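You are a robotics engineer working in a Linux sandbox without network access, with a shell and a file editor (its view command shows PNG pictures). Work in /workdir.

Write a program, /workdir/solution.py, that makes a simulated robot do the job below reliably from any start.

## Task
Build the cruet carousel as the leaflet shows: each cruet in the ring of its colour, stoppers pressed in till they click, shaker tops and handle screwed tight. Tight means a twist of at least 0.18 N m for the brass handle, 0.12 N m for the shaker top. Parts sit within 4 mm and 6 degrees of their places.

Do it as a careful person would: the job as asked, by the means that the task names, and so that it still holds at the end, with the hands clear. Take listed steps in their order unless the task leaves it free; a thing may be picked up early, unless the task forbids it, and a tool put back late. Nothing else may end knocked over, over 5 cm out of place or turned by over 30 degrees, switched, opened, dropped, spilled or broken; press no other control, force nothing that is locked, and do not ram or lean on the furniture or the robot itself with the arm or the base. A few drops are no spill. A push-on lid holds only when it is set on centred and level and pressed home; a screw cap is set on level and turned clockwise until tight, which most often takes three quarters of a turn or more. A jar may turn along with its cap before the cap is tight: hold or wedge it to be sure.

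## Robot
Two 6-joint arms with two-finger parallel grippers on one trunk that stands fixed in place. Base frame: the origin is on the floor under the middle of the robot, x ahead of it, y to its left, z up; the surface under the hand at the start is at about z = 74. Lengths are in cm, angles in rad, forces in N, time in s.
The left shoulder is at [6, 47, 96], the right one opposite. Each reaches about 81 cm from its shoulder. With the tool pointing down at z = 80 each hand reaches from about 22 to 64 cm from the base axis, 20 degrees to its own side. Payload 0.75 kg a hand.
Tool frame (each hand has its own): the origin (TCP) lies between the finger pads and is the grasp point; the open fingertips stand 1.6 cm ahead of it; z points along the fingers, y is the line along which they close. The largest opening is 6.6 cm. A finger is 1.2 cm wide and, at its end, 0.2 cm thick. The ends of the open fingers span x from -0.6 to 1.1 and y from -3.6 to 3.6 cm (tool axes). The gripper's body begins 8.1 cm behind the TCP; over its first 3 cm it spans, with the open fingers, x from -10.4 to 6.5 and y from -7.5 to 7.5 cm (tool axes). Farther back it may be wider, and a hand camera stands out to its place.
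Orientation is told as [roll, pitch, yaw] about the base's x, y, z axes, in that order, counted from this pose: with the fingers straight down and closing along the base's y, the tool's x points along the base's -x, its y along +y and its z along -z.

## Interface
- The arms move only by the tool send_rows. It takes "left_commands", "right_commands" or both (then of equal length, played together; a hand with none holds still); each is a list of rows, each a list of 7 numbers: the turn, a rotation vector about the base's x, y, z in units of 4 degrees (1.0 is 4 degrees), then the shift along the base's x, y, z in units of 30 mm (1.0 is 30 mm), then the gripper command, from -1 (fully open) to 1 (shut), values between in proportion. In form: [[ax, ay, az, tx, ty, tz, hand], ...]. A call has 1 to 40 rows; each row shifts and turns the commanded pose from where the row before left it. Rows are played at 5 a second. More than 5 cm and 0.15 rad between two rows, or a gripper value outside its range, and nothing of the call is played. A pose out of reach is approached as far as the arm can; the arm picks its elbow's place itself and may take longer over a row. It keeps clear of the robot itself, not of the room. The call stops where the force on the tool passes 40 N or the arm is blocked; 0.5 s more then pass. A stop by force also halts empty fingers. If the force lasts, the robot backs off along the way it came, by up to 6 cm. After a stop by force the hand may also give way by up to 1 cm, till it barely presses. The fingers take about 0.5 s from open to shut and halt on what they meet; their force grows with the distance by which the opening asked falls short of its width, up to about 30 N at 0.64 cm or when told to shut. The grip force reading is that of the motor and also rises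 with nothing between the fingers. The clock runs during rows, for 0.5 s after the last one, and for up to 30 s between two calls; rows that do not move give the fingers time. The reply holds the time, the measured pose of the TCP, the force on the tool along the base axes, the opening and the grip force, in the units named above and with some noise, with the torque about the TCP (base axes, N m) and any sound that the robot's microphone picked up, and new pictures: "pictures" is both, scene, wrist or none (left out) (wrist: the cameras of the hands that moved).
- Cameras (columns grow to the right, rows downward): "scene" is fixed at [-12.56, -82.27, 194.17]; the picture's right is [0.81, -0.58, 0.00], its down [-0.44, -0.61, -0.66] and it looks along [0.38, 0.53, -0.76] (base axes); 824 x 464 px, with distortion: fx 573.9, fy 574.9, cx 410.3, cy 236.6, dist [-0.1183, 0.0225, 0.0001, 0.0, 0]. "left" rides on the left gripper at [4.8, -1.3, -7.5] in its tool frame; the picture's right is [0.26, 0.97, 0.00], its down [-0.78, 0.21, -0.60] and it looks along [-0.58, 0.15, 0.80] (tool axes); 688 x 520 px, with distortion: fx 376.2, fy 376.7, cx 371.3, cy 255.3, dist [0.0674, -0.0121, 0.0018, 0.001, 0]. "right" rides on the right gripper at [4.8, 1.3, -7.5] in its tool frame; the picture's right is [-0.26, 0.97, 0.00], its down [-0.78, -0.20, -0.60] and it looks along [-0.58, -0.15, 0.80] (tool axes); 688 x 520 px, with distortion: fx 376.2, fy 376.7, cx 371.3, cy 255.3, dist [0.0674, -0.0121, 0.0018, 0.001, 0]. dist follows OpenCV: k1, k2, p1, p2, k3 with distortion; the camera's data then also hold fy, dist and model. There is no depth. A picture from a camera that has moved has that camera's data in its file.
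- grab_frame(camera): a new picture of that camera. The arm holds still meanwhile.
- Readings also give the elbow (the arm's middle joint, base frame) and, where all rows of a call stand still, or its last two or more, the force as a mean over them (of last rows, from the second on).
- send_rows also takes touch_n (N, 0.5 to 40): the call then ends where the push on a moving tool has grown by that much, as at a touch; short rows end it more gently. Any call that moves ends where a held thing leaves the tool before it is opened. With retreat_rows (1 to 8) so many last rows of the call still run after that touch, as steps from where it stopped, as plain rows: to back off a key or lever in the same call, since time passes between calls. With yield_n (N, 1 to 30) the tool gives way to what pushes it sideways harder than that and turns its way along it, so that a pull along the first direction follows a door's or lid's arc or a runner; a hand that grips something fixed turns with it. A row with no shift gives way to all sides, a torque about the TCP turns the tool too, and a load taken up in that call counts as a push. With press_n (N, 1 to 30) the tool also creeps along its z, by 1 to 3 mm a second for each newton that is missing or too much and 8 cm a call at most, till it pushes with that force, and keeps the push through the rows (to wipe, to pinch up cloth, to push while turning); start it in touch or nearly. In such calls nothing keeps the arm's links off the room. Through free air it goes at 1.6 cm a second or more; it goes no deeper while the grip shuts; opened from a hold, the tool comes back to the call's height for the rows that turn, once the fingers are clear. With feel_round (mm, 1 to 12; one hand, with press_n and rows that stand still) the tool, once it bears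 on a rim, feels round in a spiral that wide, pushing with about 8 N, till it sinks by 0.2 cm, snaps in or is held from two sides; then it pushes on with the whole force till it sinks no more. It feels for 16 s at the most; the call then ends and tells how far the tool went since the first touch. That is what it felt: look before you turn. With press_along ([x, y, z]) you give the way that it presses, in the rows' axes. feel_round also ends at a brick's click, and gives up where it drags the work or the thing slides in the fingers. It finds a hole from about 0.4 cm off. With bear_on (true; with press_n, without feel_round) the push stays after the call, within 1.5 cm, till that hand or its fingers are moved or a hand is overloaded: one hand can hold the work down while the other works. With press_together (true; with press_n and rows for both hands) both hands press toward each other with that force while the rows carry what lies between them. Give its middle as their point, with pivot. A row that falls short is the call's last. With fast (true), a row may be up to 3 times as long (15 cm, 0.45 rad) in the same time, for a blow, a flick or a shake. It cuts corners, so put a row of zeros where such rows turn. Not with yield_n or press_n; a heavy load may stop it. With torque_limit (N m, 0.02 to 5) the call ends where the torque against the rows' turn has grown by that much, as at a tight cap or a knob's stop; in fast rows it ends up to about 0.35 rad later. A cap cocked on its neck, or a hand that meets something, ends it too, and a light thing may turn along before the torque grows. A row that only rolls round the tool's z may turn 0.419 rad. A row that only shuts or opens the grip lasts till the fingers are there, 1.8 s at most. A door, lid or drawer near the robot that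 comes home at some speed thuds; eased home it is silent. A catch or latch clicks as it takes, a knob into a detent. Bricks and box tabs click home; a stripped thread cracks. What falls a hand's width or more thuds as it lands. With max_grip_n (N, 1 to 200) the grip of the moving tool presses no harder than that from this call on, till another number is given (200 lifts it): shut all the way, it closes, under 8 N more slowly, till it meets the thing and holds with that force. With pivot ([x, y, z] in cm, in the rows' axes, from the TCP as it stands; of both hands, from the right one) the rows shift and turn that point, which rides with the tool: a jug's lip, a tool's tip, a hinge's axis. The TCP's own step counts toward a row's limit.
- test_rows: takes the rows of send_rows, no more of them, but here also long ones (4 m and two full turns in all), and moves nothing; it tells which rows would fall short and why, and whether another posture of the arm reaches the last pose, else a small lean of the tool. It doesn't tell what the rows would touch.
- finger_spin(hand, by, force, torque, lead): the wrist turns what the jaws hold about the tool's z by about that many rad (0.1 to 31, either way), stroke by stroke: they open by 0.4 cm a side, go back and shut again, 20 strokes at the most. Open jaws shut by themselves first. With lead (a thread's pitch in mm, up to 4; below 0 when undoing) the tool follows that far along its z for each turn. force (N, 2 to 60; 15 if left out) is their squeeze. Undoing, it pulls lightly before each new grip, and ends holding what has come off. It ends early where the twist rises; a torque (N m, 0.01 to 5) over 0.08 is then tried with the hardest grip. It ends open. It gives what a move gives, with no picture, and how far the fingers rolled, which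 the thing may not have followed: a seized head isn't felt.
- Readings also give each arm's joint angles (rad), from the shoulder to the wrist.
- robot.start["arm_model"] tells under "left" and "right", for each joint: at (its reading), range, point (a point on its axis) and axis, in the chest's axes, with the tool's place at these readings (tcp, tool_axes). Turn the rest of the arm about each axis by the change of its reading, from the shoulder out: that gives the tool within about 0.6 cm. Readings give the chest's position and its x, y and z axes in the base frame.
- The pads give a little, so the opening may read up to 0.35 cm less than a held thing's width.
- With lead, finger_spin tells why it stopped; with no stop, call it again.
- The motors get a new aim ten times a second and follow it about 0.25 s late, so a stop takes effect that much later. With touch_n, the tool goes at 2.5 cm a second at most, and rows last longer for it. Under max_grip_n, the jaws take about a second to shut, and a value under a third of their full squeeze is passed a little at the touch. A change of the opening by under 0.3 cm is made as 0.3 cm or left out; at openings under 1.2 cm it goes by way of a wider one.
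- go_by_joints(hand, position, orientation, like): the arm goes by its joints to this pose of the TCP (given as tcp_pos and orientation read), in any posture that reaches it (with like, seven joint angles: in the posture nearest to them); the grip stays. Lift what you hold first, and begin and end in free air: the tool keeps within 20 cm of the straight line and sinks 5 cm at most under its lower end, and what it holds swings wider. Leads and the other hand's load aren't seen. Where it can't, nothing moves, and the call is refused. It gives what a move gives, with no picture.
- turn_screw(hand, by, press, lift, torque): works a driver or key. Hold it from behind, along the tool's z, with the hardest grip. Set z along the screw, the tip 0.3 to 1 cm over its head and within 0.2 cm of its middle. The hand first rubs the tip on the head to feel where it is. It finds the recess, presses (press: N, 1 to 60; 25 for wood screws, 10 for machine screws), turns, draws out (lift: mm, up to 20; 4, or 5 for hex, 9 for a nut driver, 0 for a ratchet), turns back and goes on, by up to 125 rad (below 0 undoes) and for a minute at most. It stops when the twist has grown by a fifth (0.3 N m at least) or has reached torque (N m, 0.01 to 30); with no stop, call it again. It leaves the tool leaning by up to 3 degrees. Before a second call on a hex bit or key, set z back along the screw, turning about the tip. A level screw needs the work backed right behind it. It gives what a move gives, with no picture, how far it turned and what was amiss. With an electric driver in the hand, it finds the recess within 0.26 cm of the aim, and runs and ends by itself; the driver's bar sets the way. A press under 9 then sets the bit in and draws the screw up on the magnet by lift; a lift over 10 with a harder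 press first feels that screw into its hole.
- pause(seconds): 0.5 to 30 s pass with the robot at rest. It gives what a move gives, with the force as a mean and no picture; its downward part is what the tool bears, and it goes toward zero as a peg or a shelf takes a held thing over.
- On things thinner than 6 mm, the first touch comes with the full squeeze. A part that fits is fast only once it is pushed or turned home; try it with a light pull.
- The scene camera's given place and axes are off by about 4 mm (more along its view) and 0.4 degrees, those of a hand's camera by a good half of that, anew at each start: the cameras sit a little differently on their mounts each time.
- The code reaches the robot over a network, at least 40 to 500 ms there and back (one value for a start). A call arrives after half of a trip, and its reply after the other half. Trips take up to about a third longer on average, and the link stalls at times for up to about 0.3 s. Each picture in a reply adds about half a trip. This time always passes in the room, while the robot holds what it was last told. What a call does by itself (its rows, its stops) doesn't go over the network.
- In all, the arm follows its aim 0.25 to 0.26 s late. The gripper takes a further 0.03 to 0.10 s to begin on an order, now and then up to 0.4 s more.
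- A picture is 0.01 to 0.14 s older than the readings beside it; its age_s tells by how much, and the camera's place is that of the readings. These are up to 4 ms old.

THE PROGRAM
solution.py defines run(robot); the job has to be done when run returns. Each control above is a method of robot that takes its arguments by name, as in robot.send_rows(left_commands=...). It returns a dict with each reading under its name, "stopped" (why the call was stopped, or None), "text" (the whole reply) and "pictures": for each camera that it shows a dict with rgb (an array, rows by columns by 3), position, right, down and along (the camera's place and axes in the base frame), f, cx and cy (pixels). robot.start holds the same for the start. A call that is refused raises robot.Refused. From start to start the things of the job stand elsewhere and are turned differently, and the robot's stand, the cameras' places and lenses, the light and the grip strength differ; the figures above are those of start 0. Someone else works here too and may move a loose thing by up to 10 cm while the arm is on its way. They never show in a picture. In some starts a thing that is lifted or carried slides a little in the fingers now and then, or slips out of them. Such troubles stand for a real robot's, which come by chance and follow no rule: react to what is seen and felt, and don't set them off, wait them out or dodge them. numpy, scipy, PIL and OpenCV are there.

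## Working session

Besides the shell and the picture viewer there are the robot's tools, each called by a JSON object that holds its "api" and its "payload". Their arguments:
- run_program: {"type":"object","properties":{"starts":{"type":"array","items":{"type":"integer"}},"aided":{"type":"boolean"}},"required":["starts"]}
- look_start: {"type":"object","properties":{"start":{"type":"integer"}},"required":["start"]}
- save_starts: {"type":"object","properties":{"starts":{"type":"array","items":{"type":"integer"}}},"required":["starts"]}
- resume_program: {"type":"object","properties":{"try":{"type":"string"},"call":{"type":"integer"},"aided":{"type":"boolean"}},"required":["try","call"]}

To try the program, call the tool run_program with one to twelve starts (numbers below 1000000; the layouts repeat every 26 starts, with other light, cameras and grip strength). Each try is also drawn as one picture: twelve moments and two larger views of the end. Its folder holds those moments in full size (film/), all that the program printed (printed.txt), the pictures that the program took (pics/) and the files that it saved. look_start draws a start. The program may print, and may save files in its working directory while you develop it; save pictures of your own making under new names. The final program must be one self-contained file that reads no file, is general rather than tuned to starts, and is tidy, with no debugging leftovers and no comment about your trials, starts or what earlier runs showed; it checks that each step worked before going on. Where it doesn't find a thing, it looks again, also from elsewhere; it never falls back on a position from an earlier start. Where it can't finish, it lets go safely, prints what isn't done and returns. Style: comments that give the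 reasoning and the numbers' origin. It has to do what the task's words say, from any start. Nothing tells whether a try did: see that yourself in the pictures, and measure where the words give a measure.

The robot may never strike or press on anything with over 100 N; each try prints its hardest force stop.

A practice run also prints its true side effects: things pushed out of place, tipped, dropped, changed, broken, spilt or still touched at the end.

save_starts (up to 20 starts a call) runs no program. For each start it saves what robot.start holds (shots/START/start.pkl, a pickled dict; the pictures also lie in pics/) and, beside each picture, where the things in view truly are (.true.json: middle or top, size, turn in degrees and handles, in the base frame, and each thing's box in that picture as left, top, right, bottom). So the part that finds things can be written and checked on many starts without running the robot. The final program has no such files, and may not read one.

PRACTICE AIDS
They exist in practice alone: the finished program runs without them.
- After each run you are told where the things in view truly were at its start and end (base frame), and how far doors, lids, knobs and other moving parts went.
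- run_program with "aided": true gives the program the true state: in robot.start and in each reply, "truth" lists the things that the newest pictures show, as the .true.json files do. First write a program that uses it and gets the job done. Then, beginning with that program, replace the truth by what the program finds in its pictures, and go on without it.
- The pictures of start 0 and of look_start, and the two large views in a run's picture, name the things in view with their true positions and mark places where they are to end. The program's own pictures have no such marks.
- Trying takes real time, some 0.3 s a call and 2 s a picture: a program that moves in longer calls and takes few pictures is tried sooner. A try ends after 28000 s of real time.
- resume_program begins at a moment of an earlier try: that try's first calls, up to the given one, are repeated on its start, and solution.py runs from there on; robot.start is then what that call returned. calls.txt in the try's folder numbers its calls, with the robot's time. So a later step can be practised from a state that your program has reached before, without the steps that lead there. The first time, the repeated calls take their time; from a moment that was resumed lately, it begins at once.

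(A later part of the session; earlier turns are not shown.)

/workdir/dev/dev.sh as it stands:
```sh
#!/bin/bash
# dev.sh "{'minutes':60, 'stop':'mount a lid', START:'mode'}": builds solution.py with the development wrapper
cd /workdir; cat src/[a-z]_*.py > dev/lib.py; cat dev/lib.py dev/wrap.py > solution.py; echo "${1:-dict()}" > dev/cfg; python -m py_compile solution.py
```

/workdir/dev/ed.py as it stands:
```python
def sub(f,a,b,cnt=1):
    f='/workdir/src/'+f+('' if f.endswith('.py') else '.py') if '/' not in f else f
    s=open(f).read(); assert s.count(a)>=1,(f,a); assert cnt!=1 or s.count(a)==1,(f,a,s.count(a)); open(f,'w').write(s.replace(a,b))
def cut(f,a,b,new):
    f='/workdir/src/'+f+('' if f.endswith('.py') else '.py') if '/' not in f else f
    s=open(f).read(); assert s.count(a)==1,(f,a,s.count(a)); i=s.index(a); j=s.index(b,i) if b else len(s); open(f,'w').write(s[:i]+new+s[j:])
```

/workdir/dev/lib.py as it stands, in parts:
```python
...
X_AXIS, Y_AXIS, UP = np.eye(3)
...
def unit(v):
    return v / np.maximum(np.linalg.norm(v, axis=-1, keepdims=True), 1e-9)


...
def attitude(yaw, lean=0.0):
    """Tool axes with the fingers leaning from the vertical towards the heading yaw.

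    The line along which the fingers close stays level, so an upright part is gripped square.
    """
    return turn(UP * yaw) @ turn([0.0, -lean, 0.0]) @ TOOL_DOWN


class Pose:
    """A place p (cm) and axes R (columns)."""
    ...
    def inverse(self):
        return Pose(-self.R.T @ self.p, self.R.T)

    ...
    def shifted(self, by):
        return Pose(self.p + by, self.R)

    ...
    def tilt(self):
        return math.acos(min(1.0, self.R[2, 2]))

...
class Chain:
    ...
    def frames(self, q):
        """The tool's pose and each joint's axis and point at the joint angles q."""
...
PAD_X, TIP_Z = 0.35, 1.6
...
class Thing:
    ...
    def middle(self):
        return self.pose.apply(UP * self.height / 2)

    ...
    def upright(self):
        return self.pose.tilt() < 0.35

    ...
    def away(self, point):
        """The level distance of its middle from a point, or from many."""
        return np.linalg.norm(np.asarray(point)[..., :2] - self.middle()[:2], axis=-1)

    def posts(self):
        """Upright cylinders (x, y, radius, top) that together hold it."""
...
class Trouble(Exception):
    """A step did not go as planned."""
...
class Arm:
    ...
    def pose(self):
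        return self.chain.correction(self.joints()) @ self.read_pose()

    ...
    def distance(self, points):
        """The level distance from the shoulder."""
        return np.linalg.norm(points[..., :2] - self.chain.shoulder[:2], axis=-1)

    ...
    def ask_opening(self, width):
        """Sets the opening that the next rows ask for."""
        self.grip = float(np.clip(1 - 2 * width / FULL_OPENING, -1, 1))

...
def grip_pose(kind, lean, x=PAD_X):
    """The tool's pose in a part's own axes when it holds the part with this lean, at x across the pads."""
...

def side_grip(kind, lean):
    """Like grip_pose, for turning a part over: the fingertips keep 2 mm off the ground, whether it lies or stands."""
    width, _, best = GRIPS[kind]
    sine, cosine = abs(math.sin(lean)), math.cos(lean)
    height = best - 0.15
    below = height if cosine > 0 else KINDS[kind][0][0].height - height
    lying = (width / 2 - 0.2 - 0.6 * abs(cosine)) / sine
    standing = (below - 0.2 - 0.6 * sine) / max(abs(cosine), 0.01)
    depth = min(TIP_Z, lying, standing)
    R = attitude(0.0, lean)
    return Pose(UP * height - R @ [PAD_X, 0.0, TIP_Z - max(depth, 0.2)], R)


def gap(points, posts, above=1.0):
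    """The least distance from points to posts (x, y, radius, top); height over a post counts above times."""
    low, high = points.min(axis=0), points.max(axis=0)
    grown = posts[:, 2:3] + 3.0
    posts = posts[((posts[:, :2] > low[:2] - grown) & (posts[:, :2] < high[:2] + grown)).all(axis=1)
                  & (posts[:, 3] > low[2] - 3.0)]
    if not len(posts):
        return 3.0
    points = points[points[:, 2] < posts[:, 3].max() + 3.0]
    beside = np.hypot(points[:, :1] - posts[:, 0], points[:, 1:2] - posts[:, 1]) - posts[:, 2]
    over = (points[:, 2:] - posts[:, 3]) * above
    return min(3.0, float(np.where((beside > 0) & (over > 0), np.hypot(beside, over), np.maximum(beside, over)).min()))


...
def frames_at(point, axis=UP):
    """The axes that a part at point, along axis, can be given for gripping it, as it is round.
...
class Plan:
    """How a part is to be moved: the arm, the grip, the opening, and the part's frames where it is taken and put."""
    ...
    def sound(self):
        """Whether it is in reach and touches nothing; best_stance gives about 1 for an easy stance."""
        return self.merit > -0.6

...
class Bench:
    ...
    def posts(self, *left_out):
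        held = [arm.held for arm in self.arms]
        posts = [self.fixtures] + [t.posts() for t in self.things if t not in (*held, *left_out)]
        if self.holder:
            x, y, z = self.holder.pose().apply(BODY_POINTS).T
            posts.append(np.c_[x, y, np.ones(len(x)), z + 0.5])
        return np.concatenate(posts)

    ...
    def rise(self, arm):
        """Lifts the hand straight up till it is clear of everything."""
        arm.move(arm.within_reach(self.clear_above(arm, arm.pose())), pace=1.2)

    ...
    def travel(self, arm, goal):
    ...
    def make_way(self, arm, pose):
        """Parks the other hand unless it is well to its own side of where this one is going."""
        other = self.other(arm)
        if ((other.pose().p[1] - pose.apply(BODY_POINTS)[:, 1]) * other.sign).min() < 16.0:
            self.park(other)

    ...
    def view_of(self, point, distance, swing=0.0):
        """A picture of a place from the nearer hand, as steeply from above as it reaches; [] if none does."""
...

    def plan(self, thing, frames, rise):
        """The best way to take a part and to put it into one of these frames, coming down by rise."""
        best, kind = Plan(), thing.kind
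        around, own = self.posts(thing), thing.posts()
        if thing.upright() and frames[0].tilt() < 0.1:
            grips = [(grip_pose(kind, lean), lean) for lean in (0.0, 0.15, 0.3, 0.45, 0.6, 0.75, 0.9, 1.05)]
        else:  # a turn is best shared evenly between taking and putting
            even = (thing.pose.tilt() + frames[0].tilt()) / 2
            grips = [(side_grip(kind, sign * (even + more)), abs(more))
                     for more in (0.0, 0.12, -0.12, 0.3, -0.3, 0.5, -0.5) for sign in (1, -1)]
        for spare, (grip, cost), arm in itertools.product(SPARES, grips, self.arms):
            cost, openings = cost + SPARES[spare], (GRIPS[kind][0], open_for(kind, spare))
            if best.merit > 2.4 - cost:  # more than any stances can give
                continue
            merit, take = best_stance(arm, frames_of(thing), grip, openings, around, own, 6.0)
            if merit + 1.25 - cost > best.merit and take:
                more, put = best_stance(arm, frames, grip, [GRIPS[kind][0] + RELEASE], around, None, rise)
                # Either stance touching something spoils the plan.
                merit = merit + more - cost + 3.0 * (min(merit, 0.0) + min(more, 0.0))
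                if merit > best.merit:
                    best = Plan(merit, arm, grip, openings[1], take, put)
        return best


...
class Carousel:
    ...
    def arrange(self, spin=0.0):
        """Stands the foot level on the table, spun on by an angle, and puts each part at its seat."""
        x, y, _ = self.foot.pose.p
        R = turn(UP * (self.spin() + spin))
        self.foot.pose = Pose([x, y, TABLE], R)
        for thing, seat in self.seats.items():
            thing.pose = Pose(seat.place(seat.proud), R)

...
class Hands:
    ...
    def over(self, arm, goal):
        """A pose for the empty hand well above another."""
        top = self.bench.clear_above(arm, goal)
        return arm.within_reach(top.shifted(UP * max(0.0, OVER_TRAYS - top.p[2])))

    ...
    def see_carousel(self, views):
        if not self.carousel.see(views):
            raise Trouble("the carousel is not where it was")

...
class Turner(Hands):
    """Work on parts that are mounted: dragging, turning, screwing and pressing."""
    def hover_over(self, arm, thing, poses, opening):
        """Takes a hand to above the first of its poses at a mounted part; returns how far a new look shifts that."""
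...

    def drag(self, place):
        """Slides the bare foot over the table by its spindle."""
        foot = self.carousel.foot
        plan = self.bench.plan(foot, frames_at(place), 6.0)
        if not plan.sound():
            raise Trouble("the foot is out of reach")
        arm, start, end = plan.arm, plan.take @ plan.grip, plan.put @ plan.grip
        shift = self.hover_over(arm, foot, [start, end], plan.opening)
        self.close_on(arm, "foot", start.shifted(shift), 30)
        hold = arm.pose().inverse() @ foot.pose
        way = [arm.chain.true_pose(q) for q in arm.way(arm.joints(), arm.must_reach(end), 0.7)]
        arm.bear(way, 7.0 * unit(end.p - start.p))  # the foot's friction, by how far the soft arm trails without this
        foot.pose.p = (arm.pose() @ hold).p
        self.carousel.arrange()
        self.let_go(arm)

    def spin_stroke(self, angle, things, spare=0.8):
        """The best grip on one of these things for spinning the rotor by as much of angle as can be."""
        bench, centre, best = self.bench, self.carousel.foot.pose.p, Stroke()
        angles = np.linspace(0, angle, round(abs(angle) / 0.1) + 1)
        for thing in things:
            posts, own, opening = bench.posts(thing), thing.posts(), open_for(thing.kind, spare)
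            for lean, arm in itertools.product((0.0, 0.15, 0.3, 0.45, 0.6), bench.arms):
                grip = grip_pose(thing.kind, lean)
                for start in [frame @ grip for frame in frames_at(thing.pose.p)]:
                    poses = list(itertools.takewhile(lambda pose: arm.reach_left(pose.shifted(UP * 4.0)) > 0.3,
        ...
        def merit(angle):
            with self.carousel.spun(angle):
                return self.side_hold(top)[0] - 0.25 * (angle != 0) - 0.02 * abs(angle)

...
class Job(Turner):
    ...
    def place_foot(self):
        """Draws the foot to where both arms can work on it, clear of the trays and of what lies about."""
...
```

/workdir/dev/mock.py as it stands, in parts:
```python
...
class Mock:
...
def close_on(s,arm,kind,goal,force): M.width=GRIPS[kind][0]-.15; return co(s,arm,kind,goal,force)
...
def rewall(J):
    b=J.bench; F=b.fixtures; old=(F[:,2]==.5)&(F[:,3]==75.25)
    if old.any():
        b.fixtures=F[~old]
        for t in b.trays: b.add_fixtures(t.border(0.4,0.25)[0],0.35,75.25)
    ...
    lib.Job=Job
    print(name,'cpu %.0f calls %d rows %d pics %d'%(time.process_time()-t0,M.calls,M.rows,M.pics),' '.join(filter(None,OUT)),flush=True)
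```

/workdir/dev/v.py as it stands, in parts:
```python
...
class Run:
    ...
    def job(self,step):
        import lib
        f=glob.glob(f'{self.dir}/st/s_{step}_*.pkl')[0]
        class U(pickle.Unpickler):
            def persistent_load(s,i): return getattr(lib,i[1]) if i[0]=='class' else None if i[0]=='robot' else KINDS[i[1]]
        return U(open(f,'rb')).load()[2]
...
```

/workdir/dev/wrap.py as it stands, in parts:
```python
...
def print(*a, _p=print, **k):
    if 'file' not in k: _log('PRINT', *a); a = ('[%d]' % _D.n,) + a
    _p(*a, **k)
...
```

```bash
cd /workdir/dev; cat > /tmp/e4.py <<'EOF'
from ed import *
sub('h_plan','''def side_grip(kind, lean):''','''def far_grips():
    """Grips on the foot that reach farthest, each with its cost in merit: flat, by the fingers' ends, and high up.

    The spindle's shoulder is at 6.7 cm, and the fingers reach 1 cm above the point that they grip.
    """
    return [(Pose(UP * 5.7 - R @ [PAD_X, 0.0, TIP_Z - depth], R), 0.5 * lean - 0.3 * depth)
            for lean in (0.9, 1.05, 1.15, 1.25) for R in [attitude(0.0, lean)] for depth in (TIP_Z, 1.1, 0.7)]


def side_grip(kind, lean):''')
cut('i_work','    def plan(self, thing, frames, rise):','        for spare, (grip, cost), arm in','''    def plan(self, thing, frames, rise, grips=None):
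        """The best way to take a part and to put it into one of these frames, coming down by rise."""
        best, kind = Plan(), thing.kind
        around, own, grips = self.posts(thing), thing.posts(), grips or usual_grips(thing, frames[0])
''')
sub('h_plan','''def gap(points, posts, above=1.0):''','''def usual_grips(thing, frame):
    """The grips by which a part may be taken from where it is into a frame, each with its cost in merit."""
    if thing.upright() and frame.tilt() < 0.1:
        return [(grip_pose(thing.kind, lean), lean) for lean in (0.0, 0.15, 0.3, 0.45, 0.6, 0.75, 0.9, 1.05)]
    even = (thing.pose.tilt() + frame.tilt()) / 2  # a turn is best shared evenly between taking and putting
    return [(side_grip(thing.kind, sign * (even + more)), abs(more))
            for more in (0.0, 0.12, -0.12, 0.3, -0.3, 0.5, -0.5) for sign in (1, -1)]


def gap(points, posts, above=1.0):''')
cut('m_turn','    def drag(self, place):','        hold = arm.pose().inverse() @ foot.pose','''    def drag(self, place):
        """Slides the bare foot over the table by its spindle. From the very edge of the reach, that takes two pulls."""
        bench, foot = self.bench, self.carousel.foot
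        plan = bench.plan(foot, frames_at(place), 6.0)
        if not plan.sound():  # a flat hand passes close over the cruets, so its pull is kept short
            nearer = foot.pose.p + min(8.0, foot.away(place)) * unit(place - foot.pose.p)
            self.pull(bench.plan(foot, frames_at(nearer), 6.0, far_grips()))
            plan = bench.plan(foot, frames_at(place), 6.0)
        self.pull(plan)

    def pull(self, plan):
        bench, foot = self.bench, self.carousel.foot
        if not plan.sound():
            raise Trouble("the foot is out of reach")
        arm, start, end = plan.arm, plan.take @ plan.grip, plan.put @ plan.grip
        if start.R[2, 2] > -0.7:  # the camera of a hand that leans by over 45 degrees looks over the foot
            self.see_carousel(bench.view_of(foot.middle(), 30.0))
            shift = foot.pose.p - plan.take.p
            bench.make_way(arm, start)
            arm.ask_opening(plan.opening)
            bench.travel(arm, self.over(arm, start.shifted(shift)))
        else:
            shift = self.hover_over(arm, foot, [start, end], plan.opening)
        self.close_on(arm, "foot", start.shifted(shift), 30)
''')
EOF
PYTHONPATH=.:$PYTHONPATH python /tmp/e4.py; ./dev.sh "{'minutes':16,'troubles':5,'stop':'mount a ball'}"; cat > z35.py <<'EOF'
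from mock import *
import mock
for xy in eval(sys.argv[2]):
    R=Run(sys.argv[1].replace('.','_start')); J=R.job(1); b=J.bench; b.holder=None; rewall(J); foot=J.carousel.foot
    M=mock.M=b.link.robot=Mock(J); OUT=mock.OUT=[]
    for a in b.arms: a.bearing_at=None
    foot.pose.p[:2]=xy; J.carousel.arrange(); p0=Turner.pull
    def pull(s,plan): OUT.append('pull m%.2f %s lean %s'%(plan.merit,plan.arm and plan.arm.side,plan.grip and '%.2f'%lean(plan.grip.R))); p0(s,plan)
    Turner.pull=pull; t=time.process_time()
    try: J.place_foot()
    except Trouble as e: OUT.append('!! %s'%e)
    Turner.pull=p0
    print(xy,'d %.1f'%min(a.distance(np.array([*xy,0.])) for a in b.arms),foot.pose.p.round(1),'cpu %.0f'%(time.process_time()-t),[o for o in OUT if o],flush=True)
EOF
(python z35.py 032.71 "[(66,-4.4),(67,-4.4),(68,-5),(65,-1),(59,-5)]" > /tmp/a1.txt 2>&1 &); python z35.py 032.71 "[(64,-4.4),(62,-4),(63,1),(66,-7),(67.5,-7)]"; sleep 2; cat /tmp/a1.txt
```

```text
(64, -4.4) d 72.0 [41.9 -0.5 74. ] cpu 0 ['pull m0.87 right lean 0.90', 'drag[41.92 -0.5 ]']
(62, -4) d 70.6 [41.9 -0.5 74. ] cpu 0 ['pull m1.28 right lean 0.75', 'drag[41.92 -0.5 ]']
(63, 1) d 73.3 [41.9 -0.5 74. ] cpu 1 ['pull m1.85 left lean 0.90', 'pull m1.58 left lean 0.60', 'drag[41.92 -0.5 ]']
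(66, -7) d 72.1 [41.9 -0.5 74. ] cpu 0 ['pull m0.89 right lean 0.90', 'drag[41.92 -0.5 ]']
(67.5, -7) d 73.4 [41.9 -0.5 74. ] cpu 1 ['pull m1.88 right lean 0.90', 'pull m1.52 right lean 0.60', 'drag[41.92 -0.5 ]']
(66, -4.4) d 73.6 [41.9 -0.5 74. ] cpu 1 ['pull m1.88 right lean 0.90', 'pull m1.53 right lean 0.60', 'drag[41.92 -0.5 ]']
(67, -4.4) d 74.4 [41.9 -0.5 74. ] cpu 1 ['pull m1.63 right lean 0.90', 'pull m1.50 right lean 0.60', 'drag[41.92 -0.5 ]']
(68, -5) d 74.9 [41.9 -0.5 74. ] cpu 1 ['pull m1.35 right lean 1.05', 'pull m1.48 right lean 0.60', 'drag[41.92 -0.5 ]']
(65, -1) d 74.8 [41.9 -0.5 74. ] cpu 1 ['pull m1.36 right lean 1.05', 'pull m1.52 right lean 0.60', 'drag[41.92 -0.5 ]']
(59, -5) d 67.6 [41.9 -0.5 74. ] cpu 0 ['pull m1.54 right lean 0.60', 'drag[41.92 -0.5 ]']
```

```bash
cd /workdir; ls; cat dev/dev.sh; cat dev/build.sh; wc -l solution.py src/*.py; tail -30 solution.py
```

```text
__pycache__
dev
pics
runs
shots
solution.py
src
start0
v
#!/bin/bash
# dev.sh "{'minutes':60, 'stop':'mount a lid', START:'mode'}": builds solution.py with the development wrapper
cd /workdir; cat src/[a-z]_*.py > dev/lib.py; cat dev/lib.py dev/wrap.py > solution.py; echo "${1:-dict()}" > dev/cfg; python -m py_compile solution.py
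#!/bin/bash
cd /workdir; cat src/[a-y]_*.py > dev/lib.py; cat dev/lib.py ${1:-src/z_run.py} > solution.py
  3317 solution.py
   175 src/a_kin.py
   149 src/b_view.py
    95 src/c_calib.py
   328 src/d_shape.py
    60 src/e_parts.py
   267 src/f_find.py
   321 src/g_arm.py
   146 src/h_plan.py
   192 src/i_work.py
   223 src/j_scout.py
   225 src/k_carousel.py
   242 src/l_hands.py
   364 src/m_turn.py
   242 src/z_run.py
  6346 total
        for k in range(4):
            try:
                if k:
                    job.checked = False; _advance0(job); _log('AT', _sh(wk.pose()), _sh(obs.pose()))
                b.make_way(wk, Pose([37, 0, 100], attitude(0)))
                print('FREE', k); break
            except Trouble as e: print('tangle', k, e, _D.link.reply['text'][-200:])
        raise _Late()
    if mode == 'presslid' and what == 'mount a stopper' and not hasattr(job, 'did'):
        job.did = 1; lid = [t for t in job.carousel.seats if t.kind == 'lid'][0]
        try: job.press(lid); print('LID CLICKED')
        except Trouble as e: print('LID:', e)
        return True
    if mode.startswith('topple') and what == 'place the foot':
        for word in mode.split()[1:]:
            kind = word.rstrip('!'); _log('== TOPPLE', word)
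            for stage in range(7):
                try:
                    for arm in job.bench.arms:
                        if stage: job.free_hand(arm)
                    job.scout.find(job.missing([kind]))
                    thing = min(job.unmounted(kind), key=lambda t: t.pose.R[2, 2])
                    if stage == 0:
                        if thing.upright(): _lay(job, thing, False)
                        if word[-1] == '!': _lay(job, thing, True)
                        job.scout.miss(thing)
                    elif thing.upright(): print('UP', word, stage); break
                    else: job.set_up(thing)
                except (Trouble, ValueError) as e: print('topple', word, stage, repr(e))
        raise _Late()
```

```bash
cd /workdir; diff -r dev/src_old11 src
```

```text
diff -r dev/src_old11/h_plan.py src/h_plan.py
31a32,40
> def far_grips():
>     """Grips on the foot that reach farthest, each with its cost in merit: flat, by the fingers' ends, and high up.
> 
>     The spindle's shoulder is at 6.7 cm, and the fingers reach 1 cm above the point that they grip.
>     """
>     return [(Pose(UP * 5.7 - R @ [PAD_X, 0.0, TIP_Z - depth], R), 0.5 * lean - 0.3 * depth)
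>             for lean in (0.9, 1.05, 1.15, 1.25) for R in [attitude(0.0, lean)] for depth in (TIP_Z, 1.1, 0.7)]
> 
> 
42a52,60
> 
> 
> def usual_grips(thing, frame):
>     """The grips by which a part may be taken from where it is into a frame, each with its cost in merit."""
>     if thing.upright() and frame.tilt() < 0.1:
>         return [(grip_pose(thing.kind, lean), lean) for lean in (0.0, 0.15, 0.3, 0.45, 0.6, 0.75, 0.9, 1.05)]
>     even = (thing.pose.tilt() + frame.tilt()) / 2  # a turn is best shared evenly between taking and putting
>     return [(side_grip(thing.kind, sign * (even + more)), abs(more))
>             for more in (0.0, 0.12, -0.12, 0.3, -0.3, 0.5, -0.5) for sign in (1, -1)]
diff -r dev/src_old11/i_work.py src/i_work.py
177c177
<     def plan(self, thing, frames, rise):
---
>     def plan(self, thing, frames, rise, grips=None):
180,186c180
<         around, own = self.posts(thing), thing.posts()
<         if thing.upright() and frames[0].tilt() < 0.1:
<             grips = [(grip_pose(kind, lean), lean) for lean in (0.0, 0.15, 0.3, 0.45, 0.6, 0.75, 0.9, 1.05)]
<         else:  # a turn is best shared evenly between taking and putting
<             even = (thing.pose.tilt() + frames[0].tilt()) / 2
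<             grips = [(side_grip(kind, sign * (even + more)), abs(more))
<                      for more in (0.0, 0.12, -0.12, 0.3, -0.3, 0.5, -0.5) for sign in (1, -1)]
---
>         around, own, grips = self.posts(thing), thing.posts(), grips or usual_grips(thing, frames[0])
diff -r dev/src_old11/m_turn.py src/m_turn.py
127,129c127,137
<         """Slides the bare foot over the table by its spindle."""
<         foot = self.carousel.foot
<         plan = self.bench.plan(foot, frames_at(place), 6.0)
---
>         """Slides the bare foot over the table by its spindle. From the very edge of the reach, that takes two pulls."""
>         bench, foot = self.bench, self.carousel.foot
>         plan = bench.plan(foot, frames_at(place), 6.0)
>         if not plan.sound():  # a flat hand passes close over the cruets, so its pull is kept short
>             nearer = foot.pose.p + min(8.0, foot.away(place)) * unit(place - foot.pose.p)
>             self.pull(bench.plan(foot, frames_at(nearer), 6.0, far_grips()))
>             plan = bench.plan(foot, frames_at(place), 6.0)
>         self.pull(plan)
> 
>     def pull(self, plan):
>         bench, foot = self.bench, self.carousel.foot
133c141,148
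<         shift = self.hover_over(arm, foot, [start, end], plan.opening)
---
>         if start.R[2, 2] > -0.7:  # the camera of a hand that leans by over 45 degrees looks over the foot
>             self.see_carousel(bench.view_of(foot.middle(), 30.0))
>             shift = foot.pose.p - plan.take.p
>             bench.make_way(arm, start)
>             arm.ask_opening(plan.opening)
>             bench.travel(arm, self.over(arm, start.shifted(shift)))
>         else:
>             shift = self.hover_over(arm, foot, [start, end], plan.opening)
```

{"api": "run_program", "payload": {"starts": [123,113,109], "aided": true}}

```text
start 123: the program ran to its end; ended at 209 s after 97 calls; force stops 0; side effects: none; picture: runs/040_start123/film.png
truly, at the start (base frame, cm): carousel foot middle [59.0, -5.0, 78.6], turned -91.0 degrees; ball cage middle [58.9, -39.8, 75.4], turned 5.0 degrees; steel ball middle [41.3, 38.0, 75.5], turned -90.0 degrees; steel ball middle [45.4, 34.1, 75.5], turned -32.0 degrees; steel ball middle [41.3, 28.8, 75.5], turned -90.0 degrees; steel ball middle [41.3, 24.2, 75.5], turned -90.0 degrees; steel ball middle [41.3, 19.6, 75.5], turned -90.0 degrees; steel ball middle [41.3, 15.0, 75.5], turned -90.0 degrees; bamboo platter middle [58.3, 22.7, 76.1], turned -90.0 degrees; brass collar middle [52.6, 39.3, 74.9], turned 4.0 degrees; soy bottle middle [66.3, -20.3, 78.3], turned -89.0 degrees; vinegar bottle middle [66.5, -26.6, 78.3], turned 125.0 degrees; chilli pot middle [58.3, -20.5, 76.9], turned -89.0 degrees; chilli pot lid middle [50.2, -28.1, 75.9], turned -89.0 degrees; salt shaker middle [58.5, -27.9, 77.5], turned -89.0 degrees; pepper shaker middle [52.1, -20.5, 77.5], turned 97.0 degrees
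truly, at the end (base frame, cm): carousel foot middle [41.6, -0.5, 78.6], turned -65.0 degrees; ball cage middle [41.6, -0.5, 76.5], turned 49.0 degrees; bamboo platter middle [58.3, 22.7, 76.1], turned -90.0 degrees; brass collar middle [52.6, 39.3, 74.9], turned 4.0 degrees; soy bottle middle [66.3, -20.3, 78.3], turned -89.0 degrees; vinegar bottle middle [66.5, -26.6, 78.3], turned 125.0 degrees; chilli pot middle [58.3, -20.5, 76.9], turned -89.0 degrees; chilli pot lid middle [50.2, -28.1, 75.9], turned -89.0 degrees; salt shaker middle [58.5, -27.9, 77.5], turned -89.0 degrees; pepper shaker middle [52.1, -20.5, 77.5], turned 97.0 degrees; brass handle middle [67.8, 37.9, 77.6], turned -59.0 degrees; bottle stopper middle [38.3, -23.5, 75.7], turned -139.0 degrees; bottle stopper middle [43.5, -24.6, 75.7], turned -6.0 degrees; shaker top middle [41.8, -40.7, 75.3], turned -13.0 degrees; shaker top middle [47.2, -40.3, 75.3], turned 98.0 degrees; bearing tray middle [54.8, 26.5, 74.6], turned -90.0 degrees
[97] wrapper stop

start 113: the program ran to its end; ended at 238 s after 122 calls; force stops 0; side effects: none; picture: runs/040_start113/film.png
truly, at the start (base frame, cm): carousel foot middle [57.4, -5.2, 78.6], turned -170.0 degrees; ball cage middle [68.6, -44.0, 75.4], turned -90.0 degrees; steel ball middle [46.3, 33.0, 75.5], turned -90.0 degrees; steel ball middle [50.3, 22.1, 75.5], turned -49.0 degrees; steel ball middle [46.3, 23.8, 75.5], turned -90.0 degrees; steel ball middle [46.3, 19.2, 75.5], turned -90.0 degrees; steel ball middle [46.3, 14.6, 75.5], turned -90.0 degrees; steel ball middle [46.3, 10.0, 75.5], turned -90.0 degrees; bamboo platter middle [63.3, 17.7, 76.1], turned -90.0 degrees; brass collar middle [61.2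, 34.1, 74.9], turned 150.0 degrees; soy bottle middle [71.6, -27.2, 78.3], turned -2.0 degrees; vinegar bottle middle [72.3, -32.7, 78.3], turned -90.0 degrees; chilli pot middle [63.0, -23.4, 76.9], turned 42.0 degrees; chilli pot lid middle [53.2, -33.6, 75.9], turned 160.0 degrees; salt shaker middle [53.3, -48.4, 77.5], turned 32.0 degrees; pepper shaker middle [56.0, -25.3, 77.5], turned -90.0 degrees
truly, at the end (base frame, cm): carousel foot middle [47.8, -4.6, 78.6], turned -167.0 degrees; ball cage middle [47.7, -4.6, 76.5], turned -59.0 degrees; steel ball middle [46.3, 19.2, 75.5], turned -90.0 degrees; steel ball middle [46.3, 14.6, 75.5], turned -90.0 degrees; steel ball middle [46.3, 10.0, 75.5], turned -90.0 degrees; bamboo platter middle [63.3, 17.7, 76.1], turned -90.0 degrees; brass collar middle [61.2, 34.1, 74.9], turned 150.0 degrees; soy bottle middle [71.6, -27.2, 78.3], turned -2.0 degrees; vinegar bottle middle [72.3, -32.7, 78.3], turned -90.0 degrees; chilli pot middle [63.0, -23.4, 76.9], turned 42.0 degrees; chilli pot lid middle [53.2, -33.6, 75.9], turned 160.0 degrees; salt shaker middle [53.3, -48.4, 77.5], turned 32.0 degrees; pepper shaker middle [56.0, -25.3, 77.5], turned -90.0 degrees; brass handle middle [56.3, 30.6, 77.6], turned 81.0 degrees; bottle stopper middle [50.4, -27.2, 75.7], turned 44.0 degrees; bottle stopper middle [45.6, -29.6, 75.7], turned -97.0 degrees
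[81] Looking again, since the fingers missed the cage.
[122] wrapper stop

start 109: the program ran to its end; ended at 201 s after 96 calls; force stops 0; side effects: none; picture: runs/040_start109/film.png
truly, at the start (base frame, cm): carousel foot middle [53.8, 1.1, 78.6], turned -78.0 degrees; ball cage middle [63.6, -34.0, 75.4], turned -90.0 degrees; steel ball middle [41.3, 43.0, 75.5], turned -90.0 degrees; steel ball middle [41.3, 38.4, 75.5], turned -90.0 degrees; steel ball middle [41.3, 33.8, 75.5], turned -90.0 degrees; steel ball middle [45.0, 31.5, 75.5], turned -55.0 degrees; steel ball middle [41.3, 24.6, 75.5], turned -90.0 degrees; steel ball middle [41.3, 20.0, 75.5], turned -90.0 degrees; bamboo platter middle [58.3, 27.7, 76.1], turned -90.0 degrees; brass collar middle [57.8, 43.2, 74.9], turned -25.0 degrees; soy bottle middle [57.7, -15.0, 78.3], turned 85.0 degrees; vinegar bottle middle [67.3, -22.7, 78.3], turned -90.0 degrees; chilli pot middle [47.9, -39.3, 76.9], turned 95.0 degrees; chilli pot lid middle [44.2, -18.0, 75.9], turned -68.0 degrees; salt shaker middle [57.7, -22.7, 77.5], turned -13.0 degrees; pepper shaker middle [51.0, -15.3, 77.5], turned -90.0 degrees
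truly, at the end (base frame, cm): carousel foot middle [42.8, -0.6, 78.6], turned -93.0 degrees; ball cage middle [42.7, -0.7, 76.5], turned -60.0 degrees; steel ball middle [41.3, 43.0, 75.5], turned -90.0 degrees; steel ball middle [41.3, 38.4, 75.5], turned -90.0 degrees; steel ball middle [41.3, 33.8, 75.5], turned -90.0 degrees; steel ball middle [45.0, 31.5, 75.5], turned -55.0 degrees; steel ball middle [41.3, 24.6, 75.5], turned -90.0 degrees; steel ball middle [41.3, 20.0, 75.5], turned -90.0 degrees; bamboo platter middle [58.3, 27.7, 76.1], turned -90.0 degrees; brass collar middle [57.8, 43.2, 74.9], turned -25.0 degrees; soy bottle middle [57.7, -15.0, 78.3], turned 85.0 degrees; vinegar bottle middle [67.3, -22.7, 78.3], turned -90.0 degrees; chilli pot lid middle [44.2, -18.0, 75.9], turned -68.0 degrees; salt shaker middle [57.7, -22.7, 77.5], turned -13.0 degrees; pepper shaker middle [51.0, -15.3, 77.5], turned -90.0 degrees; brass handle middle [63.6, 43.7, 77.6], turned -118.0 degrees
[96] wrapper stop
```

```bash
cd /workdir/dev; W=170 ./lg 040.123 0 70; cat ../runs/040_start123/printed.txt | head -40
```

```text
 0 0.0 == STEP 0 find the parts cpu 0 MB 103 min 0.0
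 0 0.0 >take_stock
 52 97.1 >spot v soy 1
 52 97.1 <spot [soy[ 65.89 -20.02 74.5 ]] cpu 10
 52 97.1 >spot v vinegar 1
 52 97.1 <spot [vinegar[ 66.06 -26.36 74.5 ]] 
 52 97.1 >spot v chilli 1
 52 97.1 <spot [chilli[ 57.93 -20.28 74.5 ]] 
 52 97.1 >spot v salt 1
 52 97.1 <spot [salt[ 58.15 -27.68 74.5 ]] 
 52 97.1 >spot v pepper 1
 52 97.1 <spot [pepper[ 51.74 -20.33 74.5 ]] 
 52 97.1 >spot v collar 1
 52 97.1 <spot [collar[52.12 39.66 74.5 ]] 
 52 97.1 >spot v soy 1
 52 97.1 <spot [soy[ 65.93 -20.02 74.5 ]] 
 52 97.1 >spot v vinegar 1
 52 97.1 <spot [vinegar[ 66.09 -26.38 74.5 ]] 
 52 97.1 >spot v chilli 1
 52 97.1 <spot [chilli[ 57.96 -20.28 74.5 ]] 
 52 97.1 >spot v salt 1
 52 97.1 <spot [salt[ 58.17 -27.69 74.5 ]] 
 52 97.1 >spot v pepper 1
 52 97.1 <spot [pepper[ 51.76 -20.35 74.5 ]] 
 52 97.1 >spot v handle 1
 52 97.1 <spot [handle[67.33 38.31 74.5 ]] 
 52 97.1 >spot v lid 1
 52 97.1 <spot [lid[ 49.9 -27.93 74.5 ]] 
 52 97.1 >spot v top 2
 52 97.1 <spot [top[ 41.53 -40.56 74.5 ] top[ 46.9 -40.1 74.5]] 
 52 97.1 >spot v collar 1
 52 97.1 <spot [collar[52.11 39.68 74.5 ]] 
 52 97.1 >spot v stopper 2
 52 97.1 <spot [stopper[ 43.18 -24.52 74.5 ] stopper[ 37.94 -23.38 74.5 ]] 
 52 97.1 >spot v ball 6
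 52 97.1 <spot [6] 
 52 97.1 .take_stock foot[58.61 -4.74 74. ] cage[ 58.63 -39.57 74.5 ] platter[57.81 23.07 74.5 ] soy[ 65.93 -20.02 74.5 ] vinegar[ 66.09 -26.38 74.5 ] chilli[ 57.
 52 97.1 <take_stock None cpu 42
 52 97.1 == STEP 1 place the foot cpu 43 MB 285 min 3.2
 52 97.1 >drag [41.92 -0.5 74. ]
 52 97.1 >hover_over R foot[58.61 -4.74 74. ] [[58.69 -4.66 77.86]/0.60 [41.95 -0.39 77.86]/0.60] 2.80
 53 123.5 .watch L[55.39 9.73 88.53]/0.55
 56 127.0 fit foot 0.70 [-0.6 -0.4 0.7]
 56 127.0 <hover_over [-0.06 -0.04 0.07] 
 57 131.4 .push R miss [ 0.8 -0.3 3.4] F [3.2 1.8 2.7] z 78.42
 58 133.0 .push R miss [-1.1 -1. -2.3] F [-7.3 -5.6 2.1] z 77.92
 59 134.2 .shut w 1.18 grip 30.6
 60 141.2 .bear R miss [-6.5 1.7 -1.9] F [18.7 6.8 -7.5] n 27 f 7 w 1.18 tw 0.404
 63 146.5 == STEP 2 check cpu 43 MB 285 min 4.3
[97] wrapper stop
```

View /workdir/runs/040_start123/film.png

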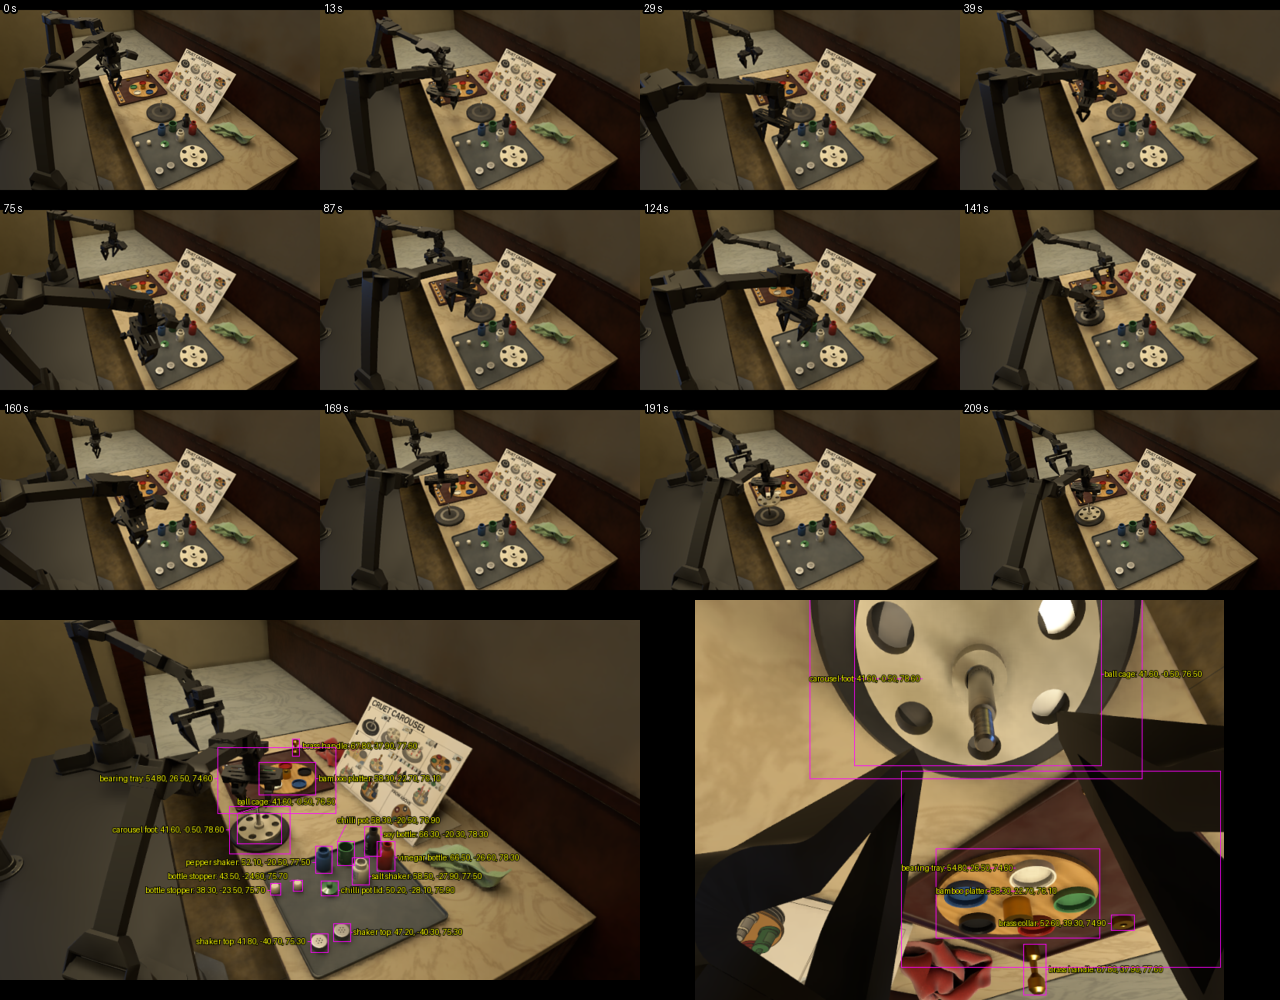

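```bash
cd /workdir; tail -25 runs/039_start123/calls.txt | cut -c1-170; cat runs/039_start123/printed.txt; sed -n 1,110p dev/wrap.py
```

```text
154 299.8 s send_rows
155 300.8 s send_rows
156 302.2 s send_rows
157 303.1 s send_rows
158 306.0 s send_rows
159 306.3 s grab_frame
160 310.1 s send_rows
161 310.3 s grab_frame
162 313.3 s send_rows
163 313.6 s grab_frame
164 315.2 s send_rows
165 316.3 s send_rows
166 317.7 s send_rows
167 318.6 s send_rows
168 322.7 s send_rows
169 323.0 s grab_frame
170 326.4 s send_rows
171 326.6 s grab_frame
172 329.6 s send_rows
173 329.9 s grab_frame
174 331.5 s send_rows
175 332.4 s send_rows
176 333.8 s send_rows
177 334.9 s send_rows
178 338.6 s send_rows
Looking again, since the carousel is not where it was.
Looking again, since the foot is out of reach.
Looking again, since the foot is out of reach.
Looking again, since the foot is out of reach.
Looking again, since the foot is out of reach.
Looking again, since the foot is out of reach.
Looking again, since the foot is out of reach.
Looking again, since the foot is out of reach.
Looking again, since the foot is out of reach.
Looking again, since the foot is out of reach.
Not done: place the foot; mount a cage; mount a ball; mount a ball; mount a ball; mount a ball; mount a ball; mount a ball; mount a platter; mount a collar; mount a handle; mount a soy; mount a vinegar; mount a chilli; mount a salt; mount a pepper; mount a lid; mount a stopper; mount a stopper; mount a top; mount a top.


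# ---------------------------------------------------------------- development wrapper
import pickle as _pk, time as _tm, os as _os, glob as _gl, sys as _sy, traceback as _tb, resource as _rs
np.set_printoptions(precision=2, suppress=True, linewidth=220)
class _Late(BaseException): pass
class _D: troubles = 0; until = 1e18; n = 0; link = None; depth = 0; pending = None; f = None; job = None; last = ''
def _log(*a):
    if _D.f is None: _D.f = open('log.txt', 'w')
    print('%4d %6.1f %s' % (_D.n, _D.link.reply['t'] if _D.link else 0, ' ' * _D.depth) + ' '.join(str(x) for x in a), file=_D.f, flush=True)
def _sh(x):
    if isinstance(x, Arm): return x.side[0].upper()
    if isinstance(x, Thing): return '%s%s' % (x.kind, x.pose.p) + ('' if x.pose.tilt() < .03 else '/%.0fdeg' % math.degrees(x.pose.tilt()))
    if isinstance(x, Pose): return '%s/%.2f' % (x.p, math.acos(np.clip(-x.R[2, 2], -1, 1)))
    if isinstance(x, Seat): return 'seat%s' % x.place()
    if isinstance(x, Plan): return 'plan(%.2f %s %s)' % (x.merit, x.arm and x.arm.side[0], x.grip and '%.2f' % math.acos(np.clip(-x.grip.R[2, 2], -1, 1)))
    if isinstance(x, Stroke): return 'stroke(%.2f %s %s %.2f %s)' % (x.merit, x.arm and x.arm.side[0], x.thing and x.thing.kind, x.angle, x.start and _sh(x.start))
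    if isinstance(x, (float, np.floating)): return '%.2f' % x
    if isinstance(x, np.ndarray): return str(x) if x.ndim == 1 else '.'
    if isinstance(x, (list, tuple)): return '[%s]' % ' '.join(map(_sh, x)) if len(x) < 4 else '[%d]' % len(x)
    if isinstance(x, (View, Chart)): return 'v'
    return str(x)
def _trace(cls, names, after=None):
    for name in names.split():
        if not hasattr(cls, name): continue
        def make(fn, name):
            def wrapped(self, *a, **k):
                _log('>' + name, *map(_sh, ((self,) if isinstance(self, Arm) else ()) + a)); _D.depth += 1; c = _tm.process_time()
                try: r = fn(self, *a, **k)
                finally: _D.depth -= 1
                c = _tm.process_time() - c
                if r is not None or c > 5: _log('<' + name, _sh(r), 'cpu %.0f' % c if c > 2 else '')
                return r
            return wrapped
        setattr(cls, name, make(getattr(cls, name), name))
def _after(cls, names, fn):
    for name in names.split():
        def make(old, name):
            def wrapped(self, *a, **k):
                r = old(self, *a, **k); s = fn(self, r, *a, **k)
                if s: _log('.' + name, s)
                return r
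            return wrapped
        if hasattr(cls, name): setattr(cls, name, make(getattr(cls, name), name))
def _miss(arm, goal):
    pt = arm.hold.p if arm.held else np.zeros(3)
    return '%s miss %s F %s' % (_sh(arm), np.round(10 * (arm.pose().apply(pt) - goal.apply(pt)), 1), np.array(arm.reading('wrist_force')))
_after(Arm, 'approach push', lambda s, r, g, *a, **k: _miss(s, g) + ' z %.2f' % g.p[2])
_after(Arm, 'bear', lambda s, r, p, f, **k: _miss(s, p[-1]) + ' n %d f %.0f w %.2f tw %.3f' % (len(p), np.linalg.norm(f), s.opening, np.dot(s.reading('ft_torque'), s.read_pose().R[:, 2]) / s.read_pose().R[2, 2]))
_after(Arm, 'shut', lambda s, r, *a: 'w %.2f grip %.1f' % (s.opening, s.reading('finger_force')))
_after(Hands, 'look', lambda s, r, arm, *a: '%s hold %s tilt %.1f w %.2f' % (r, arm.hold.p, math.degrees(arm.held_pose().tilt()), arm.opening))
_after(Carousel, 'measure', lambda s, r, v, t, seat: '%s %s off %s tilt %.1f' % (t.kind, r, np.round(10 * (t.pose.p - seat.place()), 1), math.degrees(t.pose.tilt())))
_after(Scout, 'take_stock', lambda s, r: ' '.join(_sh(t) for t in s.bench.things))
_after(Bench, 'watch', lambda s, r, *a: s.observer and _sh(s.observer) + _sh(s.observer.pose()) or 'none')
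_after(Carousel, 'read_rings', lambda s, r, *a: str(s.rings))
_trace(Scout, 'take_stock spot miss')
_after(Wrench, 'turn undo', lambda s, r, *a: 'turned %.2f surplus %.2f loose %s%s' % (s.seat.turned, s.surplus, s.seat.loose, ' JAMMED' * int(s.jammed)))
_trace(Bench, 'park'); _trace(Arm, 'bend_over')
_after(Arm, 'bend_over', lambda s, r, g: _miss(s, g) + ' q %s' % s.joints())
_trace(Hands, 'pick let_go insert mount put_down put_back set_up')
_trace(Turner, 'hover_over drag spin_stroke spin screw_stroke screw press settle present hold_shaker withdraw free_collar carry')
_trace(Job, 'review overview free_hand')
_close0 = Hands.close_on
def _close(self, arm, *a):
    try: return _close0(self, arm, *a)
    finally:
        if arm.bend < 0: arm.look(); _log('HOLD', _miss(arm, a[1]), 'q', arm.joints())
Hands.close_on = _close
_look0, _fit0, _call0 = Arm.look, fit, Link.call
def _look(self):
    v = _look0(self); v.n, v.side = _D.n, self.side
    with open('views.pkl', 'ab') as f:
        _pk.dump(dict(n=v.n, side=v.side, q=v.q, tool=(v.read_tool.p, v.read_tool.R), opening=v.opening, read=(v.read.p, v.read.R), focal=v.focal, centre=v.centre, dist=v.dist), f)
    return v
Arm.look = _look
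def fit(loose, views, others=(), *a, **k):
    before = [g[0].pose.p.copy() for g, _ in loose]
    r = _fit0(loose, views, others, *a, **k)
    if len(views) <= 4:
        _log('  fit', ' '.join('%s %.2f' % (t.kind[:4], x) for t, x in r.items()), *[np.round(10 * (g[0].pose.p - b), 1) for (g, _), b in zip(loose, before)])
        _D.pending = dict(views=[(v.n, v.side, [(p.p, p.R) for p, _ in v.other_hands]) for v in views], arms={x.side: (x.chain.errors.copy(), x.chain.white) for x in _D.job.bench.arms},
                          things=[(t.kind, t.pose.p.copy(), t.pose.R.copy(), t in r) for t in dict.fromkeys([*r, *others])])
    return r
def _call(self, name, **k):
    _D.link = self
    if _D.pending:
        with open('fits.pkl', 'ab') as f: _pk.dump(_D.pending, f)
        _D.pending = None
    if _tm.time() > _D.until: _D.until += 1e9; raise _Late()
    _D.n += 1
    r = _call0(self, name, **k)
    odd = [l for l in r['text'].splitlines() if l.startswith('heard')] + ([r['stopped']] if r['stopped'] else [])
    if odd: _log('!!', *odd)
    with open('calls.pkl', 'ab') as f: _pk.dump((_D.n, name, k, {a: b for a, b in r.items() if a != 'pictures'}), f)
    return r
Link.call = _call
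def print(*a, _p=print, **k):
    if 'file' not in k: _log('PRINT', *a); a = ('[%d]' % _D.n,) + a
    _p(*a, **k)
class _P(_pk.Pickler):
    def persistent_id(self, o):
        if isinstance(o, type) and globals().get(o.__name__) is o: return ('class', o.__name__)
        if o is _D.link.robot: return ('robot', 0)
        for k, v in KINDS.items():
            if o is v: return ('kind', k)
class _U(_pk.Unpickler):
    def persistent_load(self, i):
        return globals()[i[1]] if i[0] == 'class' else _D.robot if i[0] == 'robot' else KINDS[i[1]]
_run0 = run; _advance0 = Job.advance
def run(robot):
```

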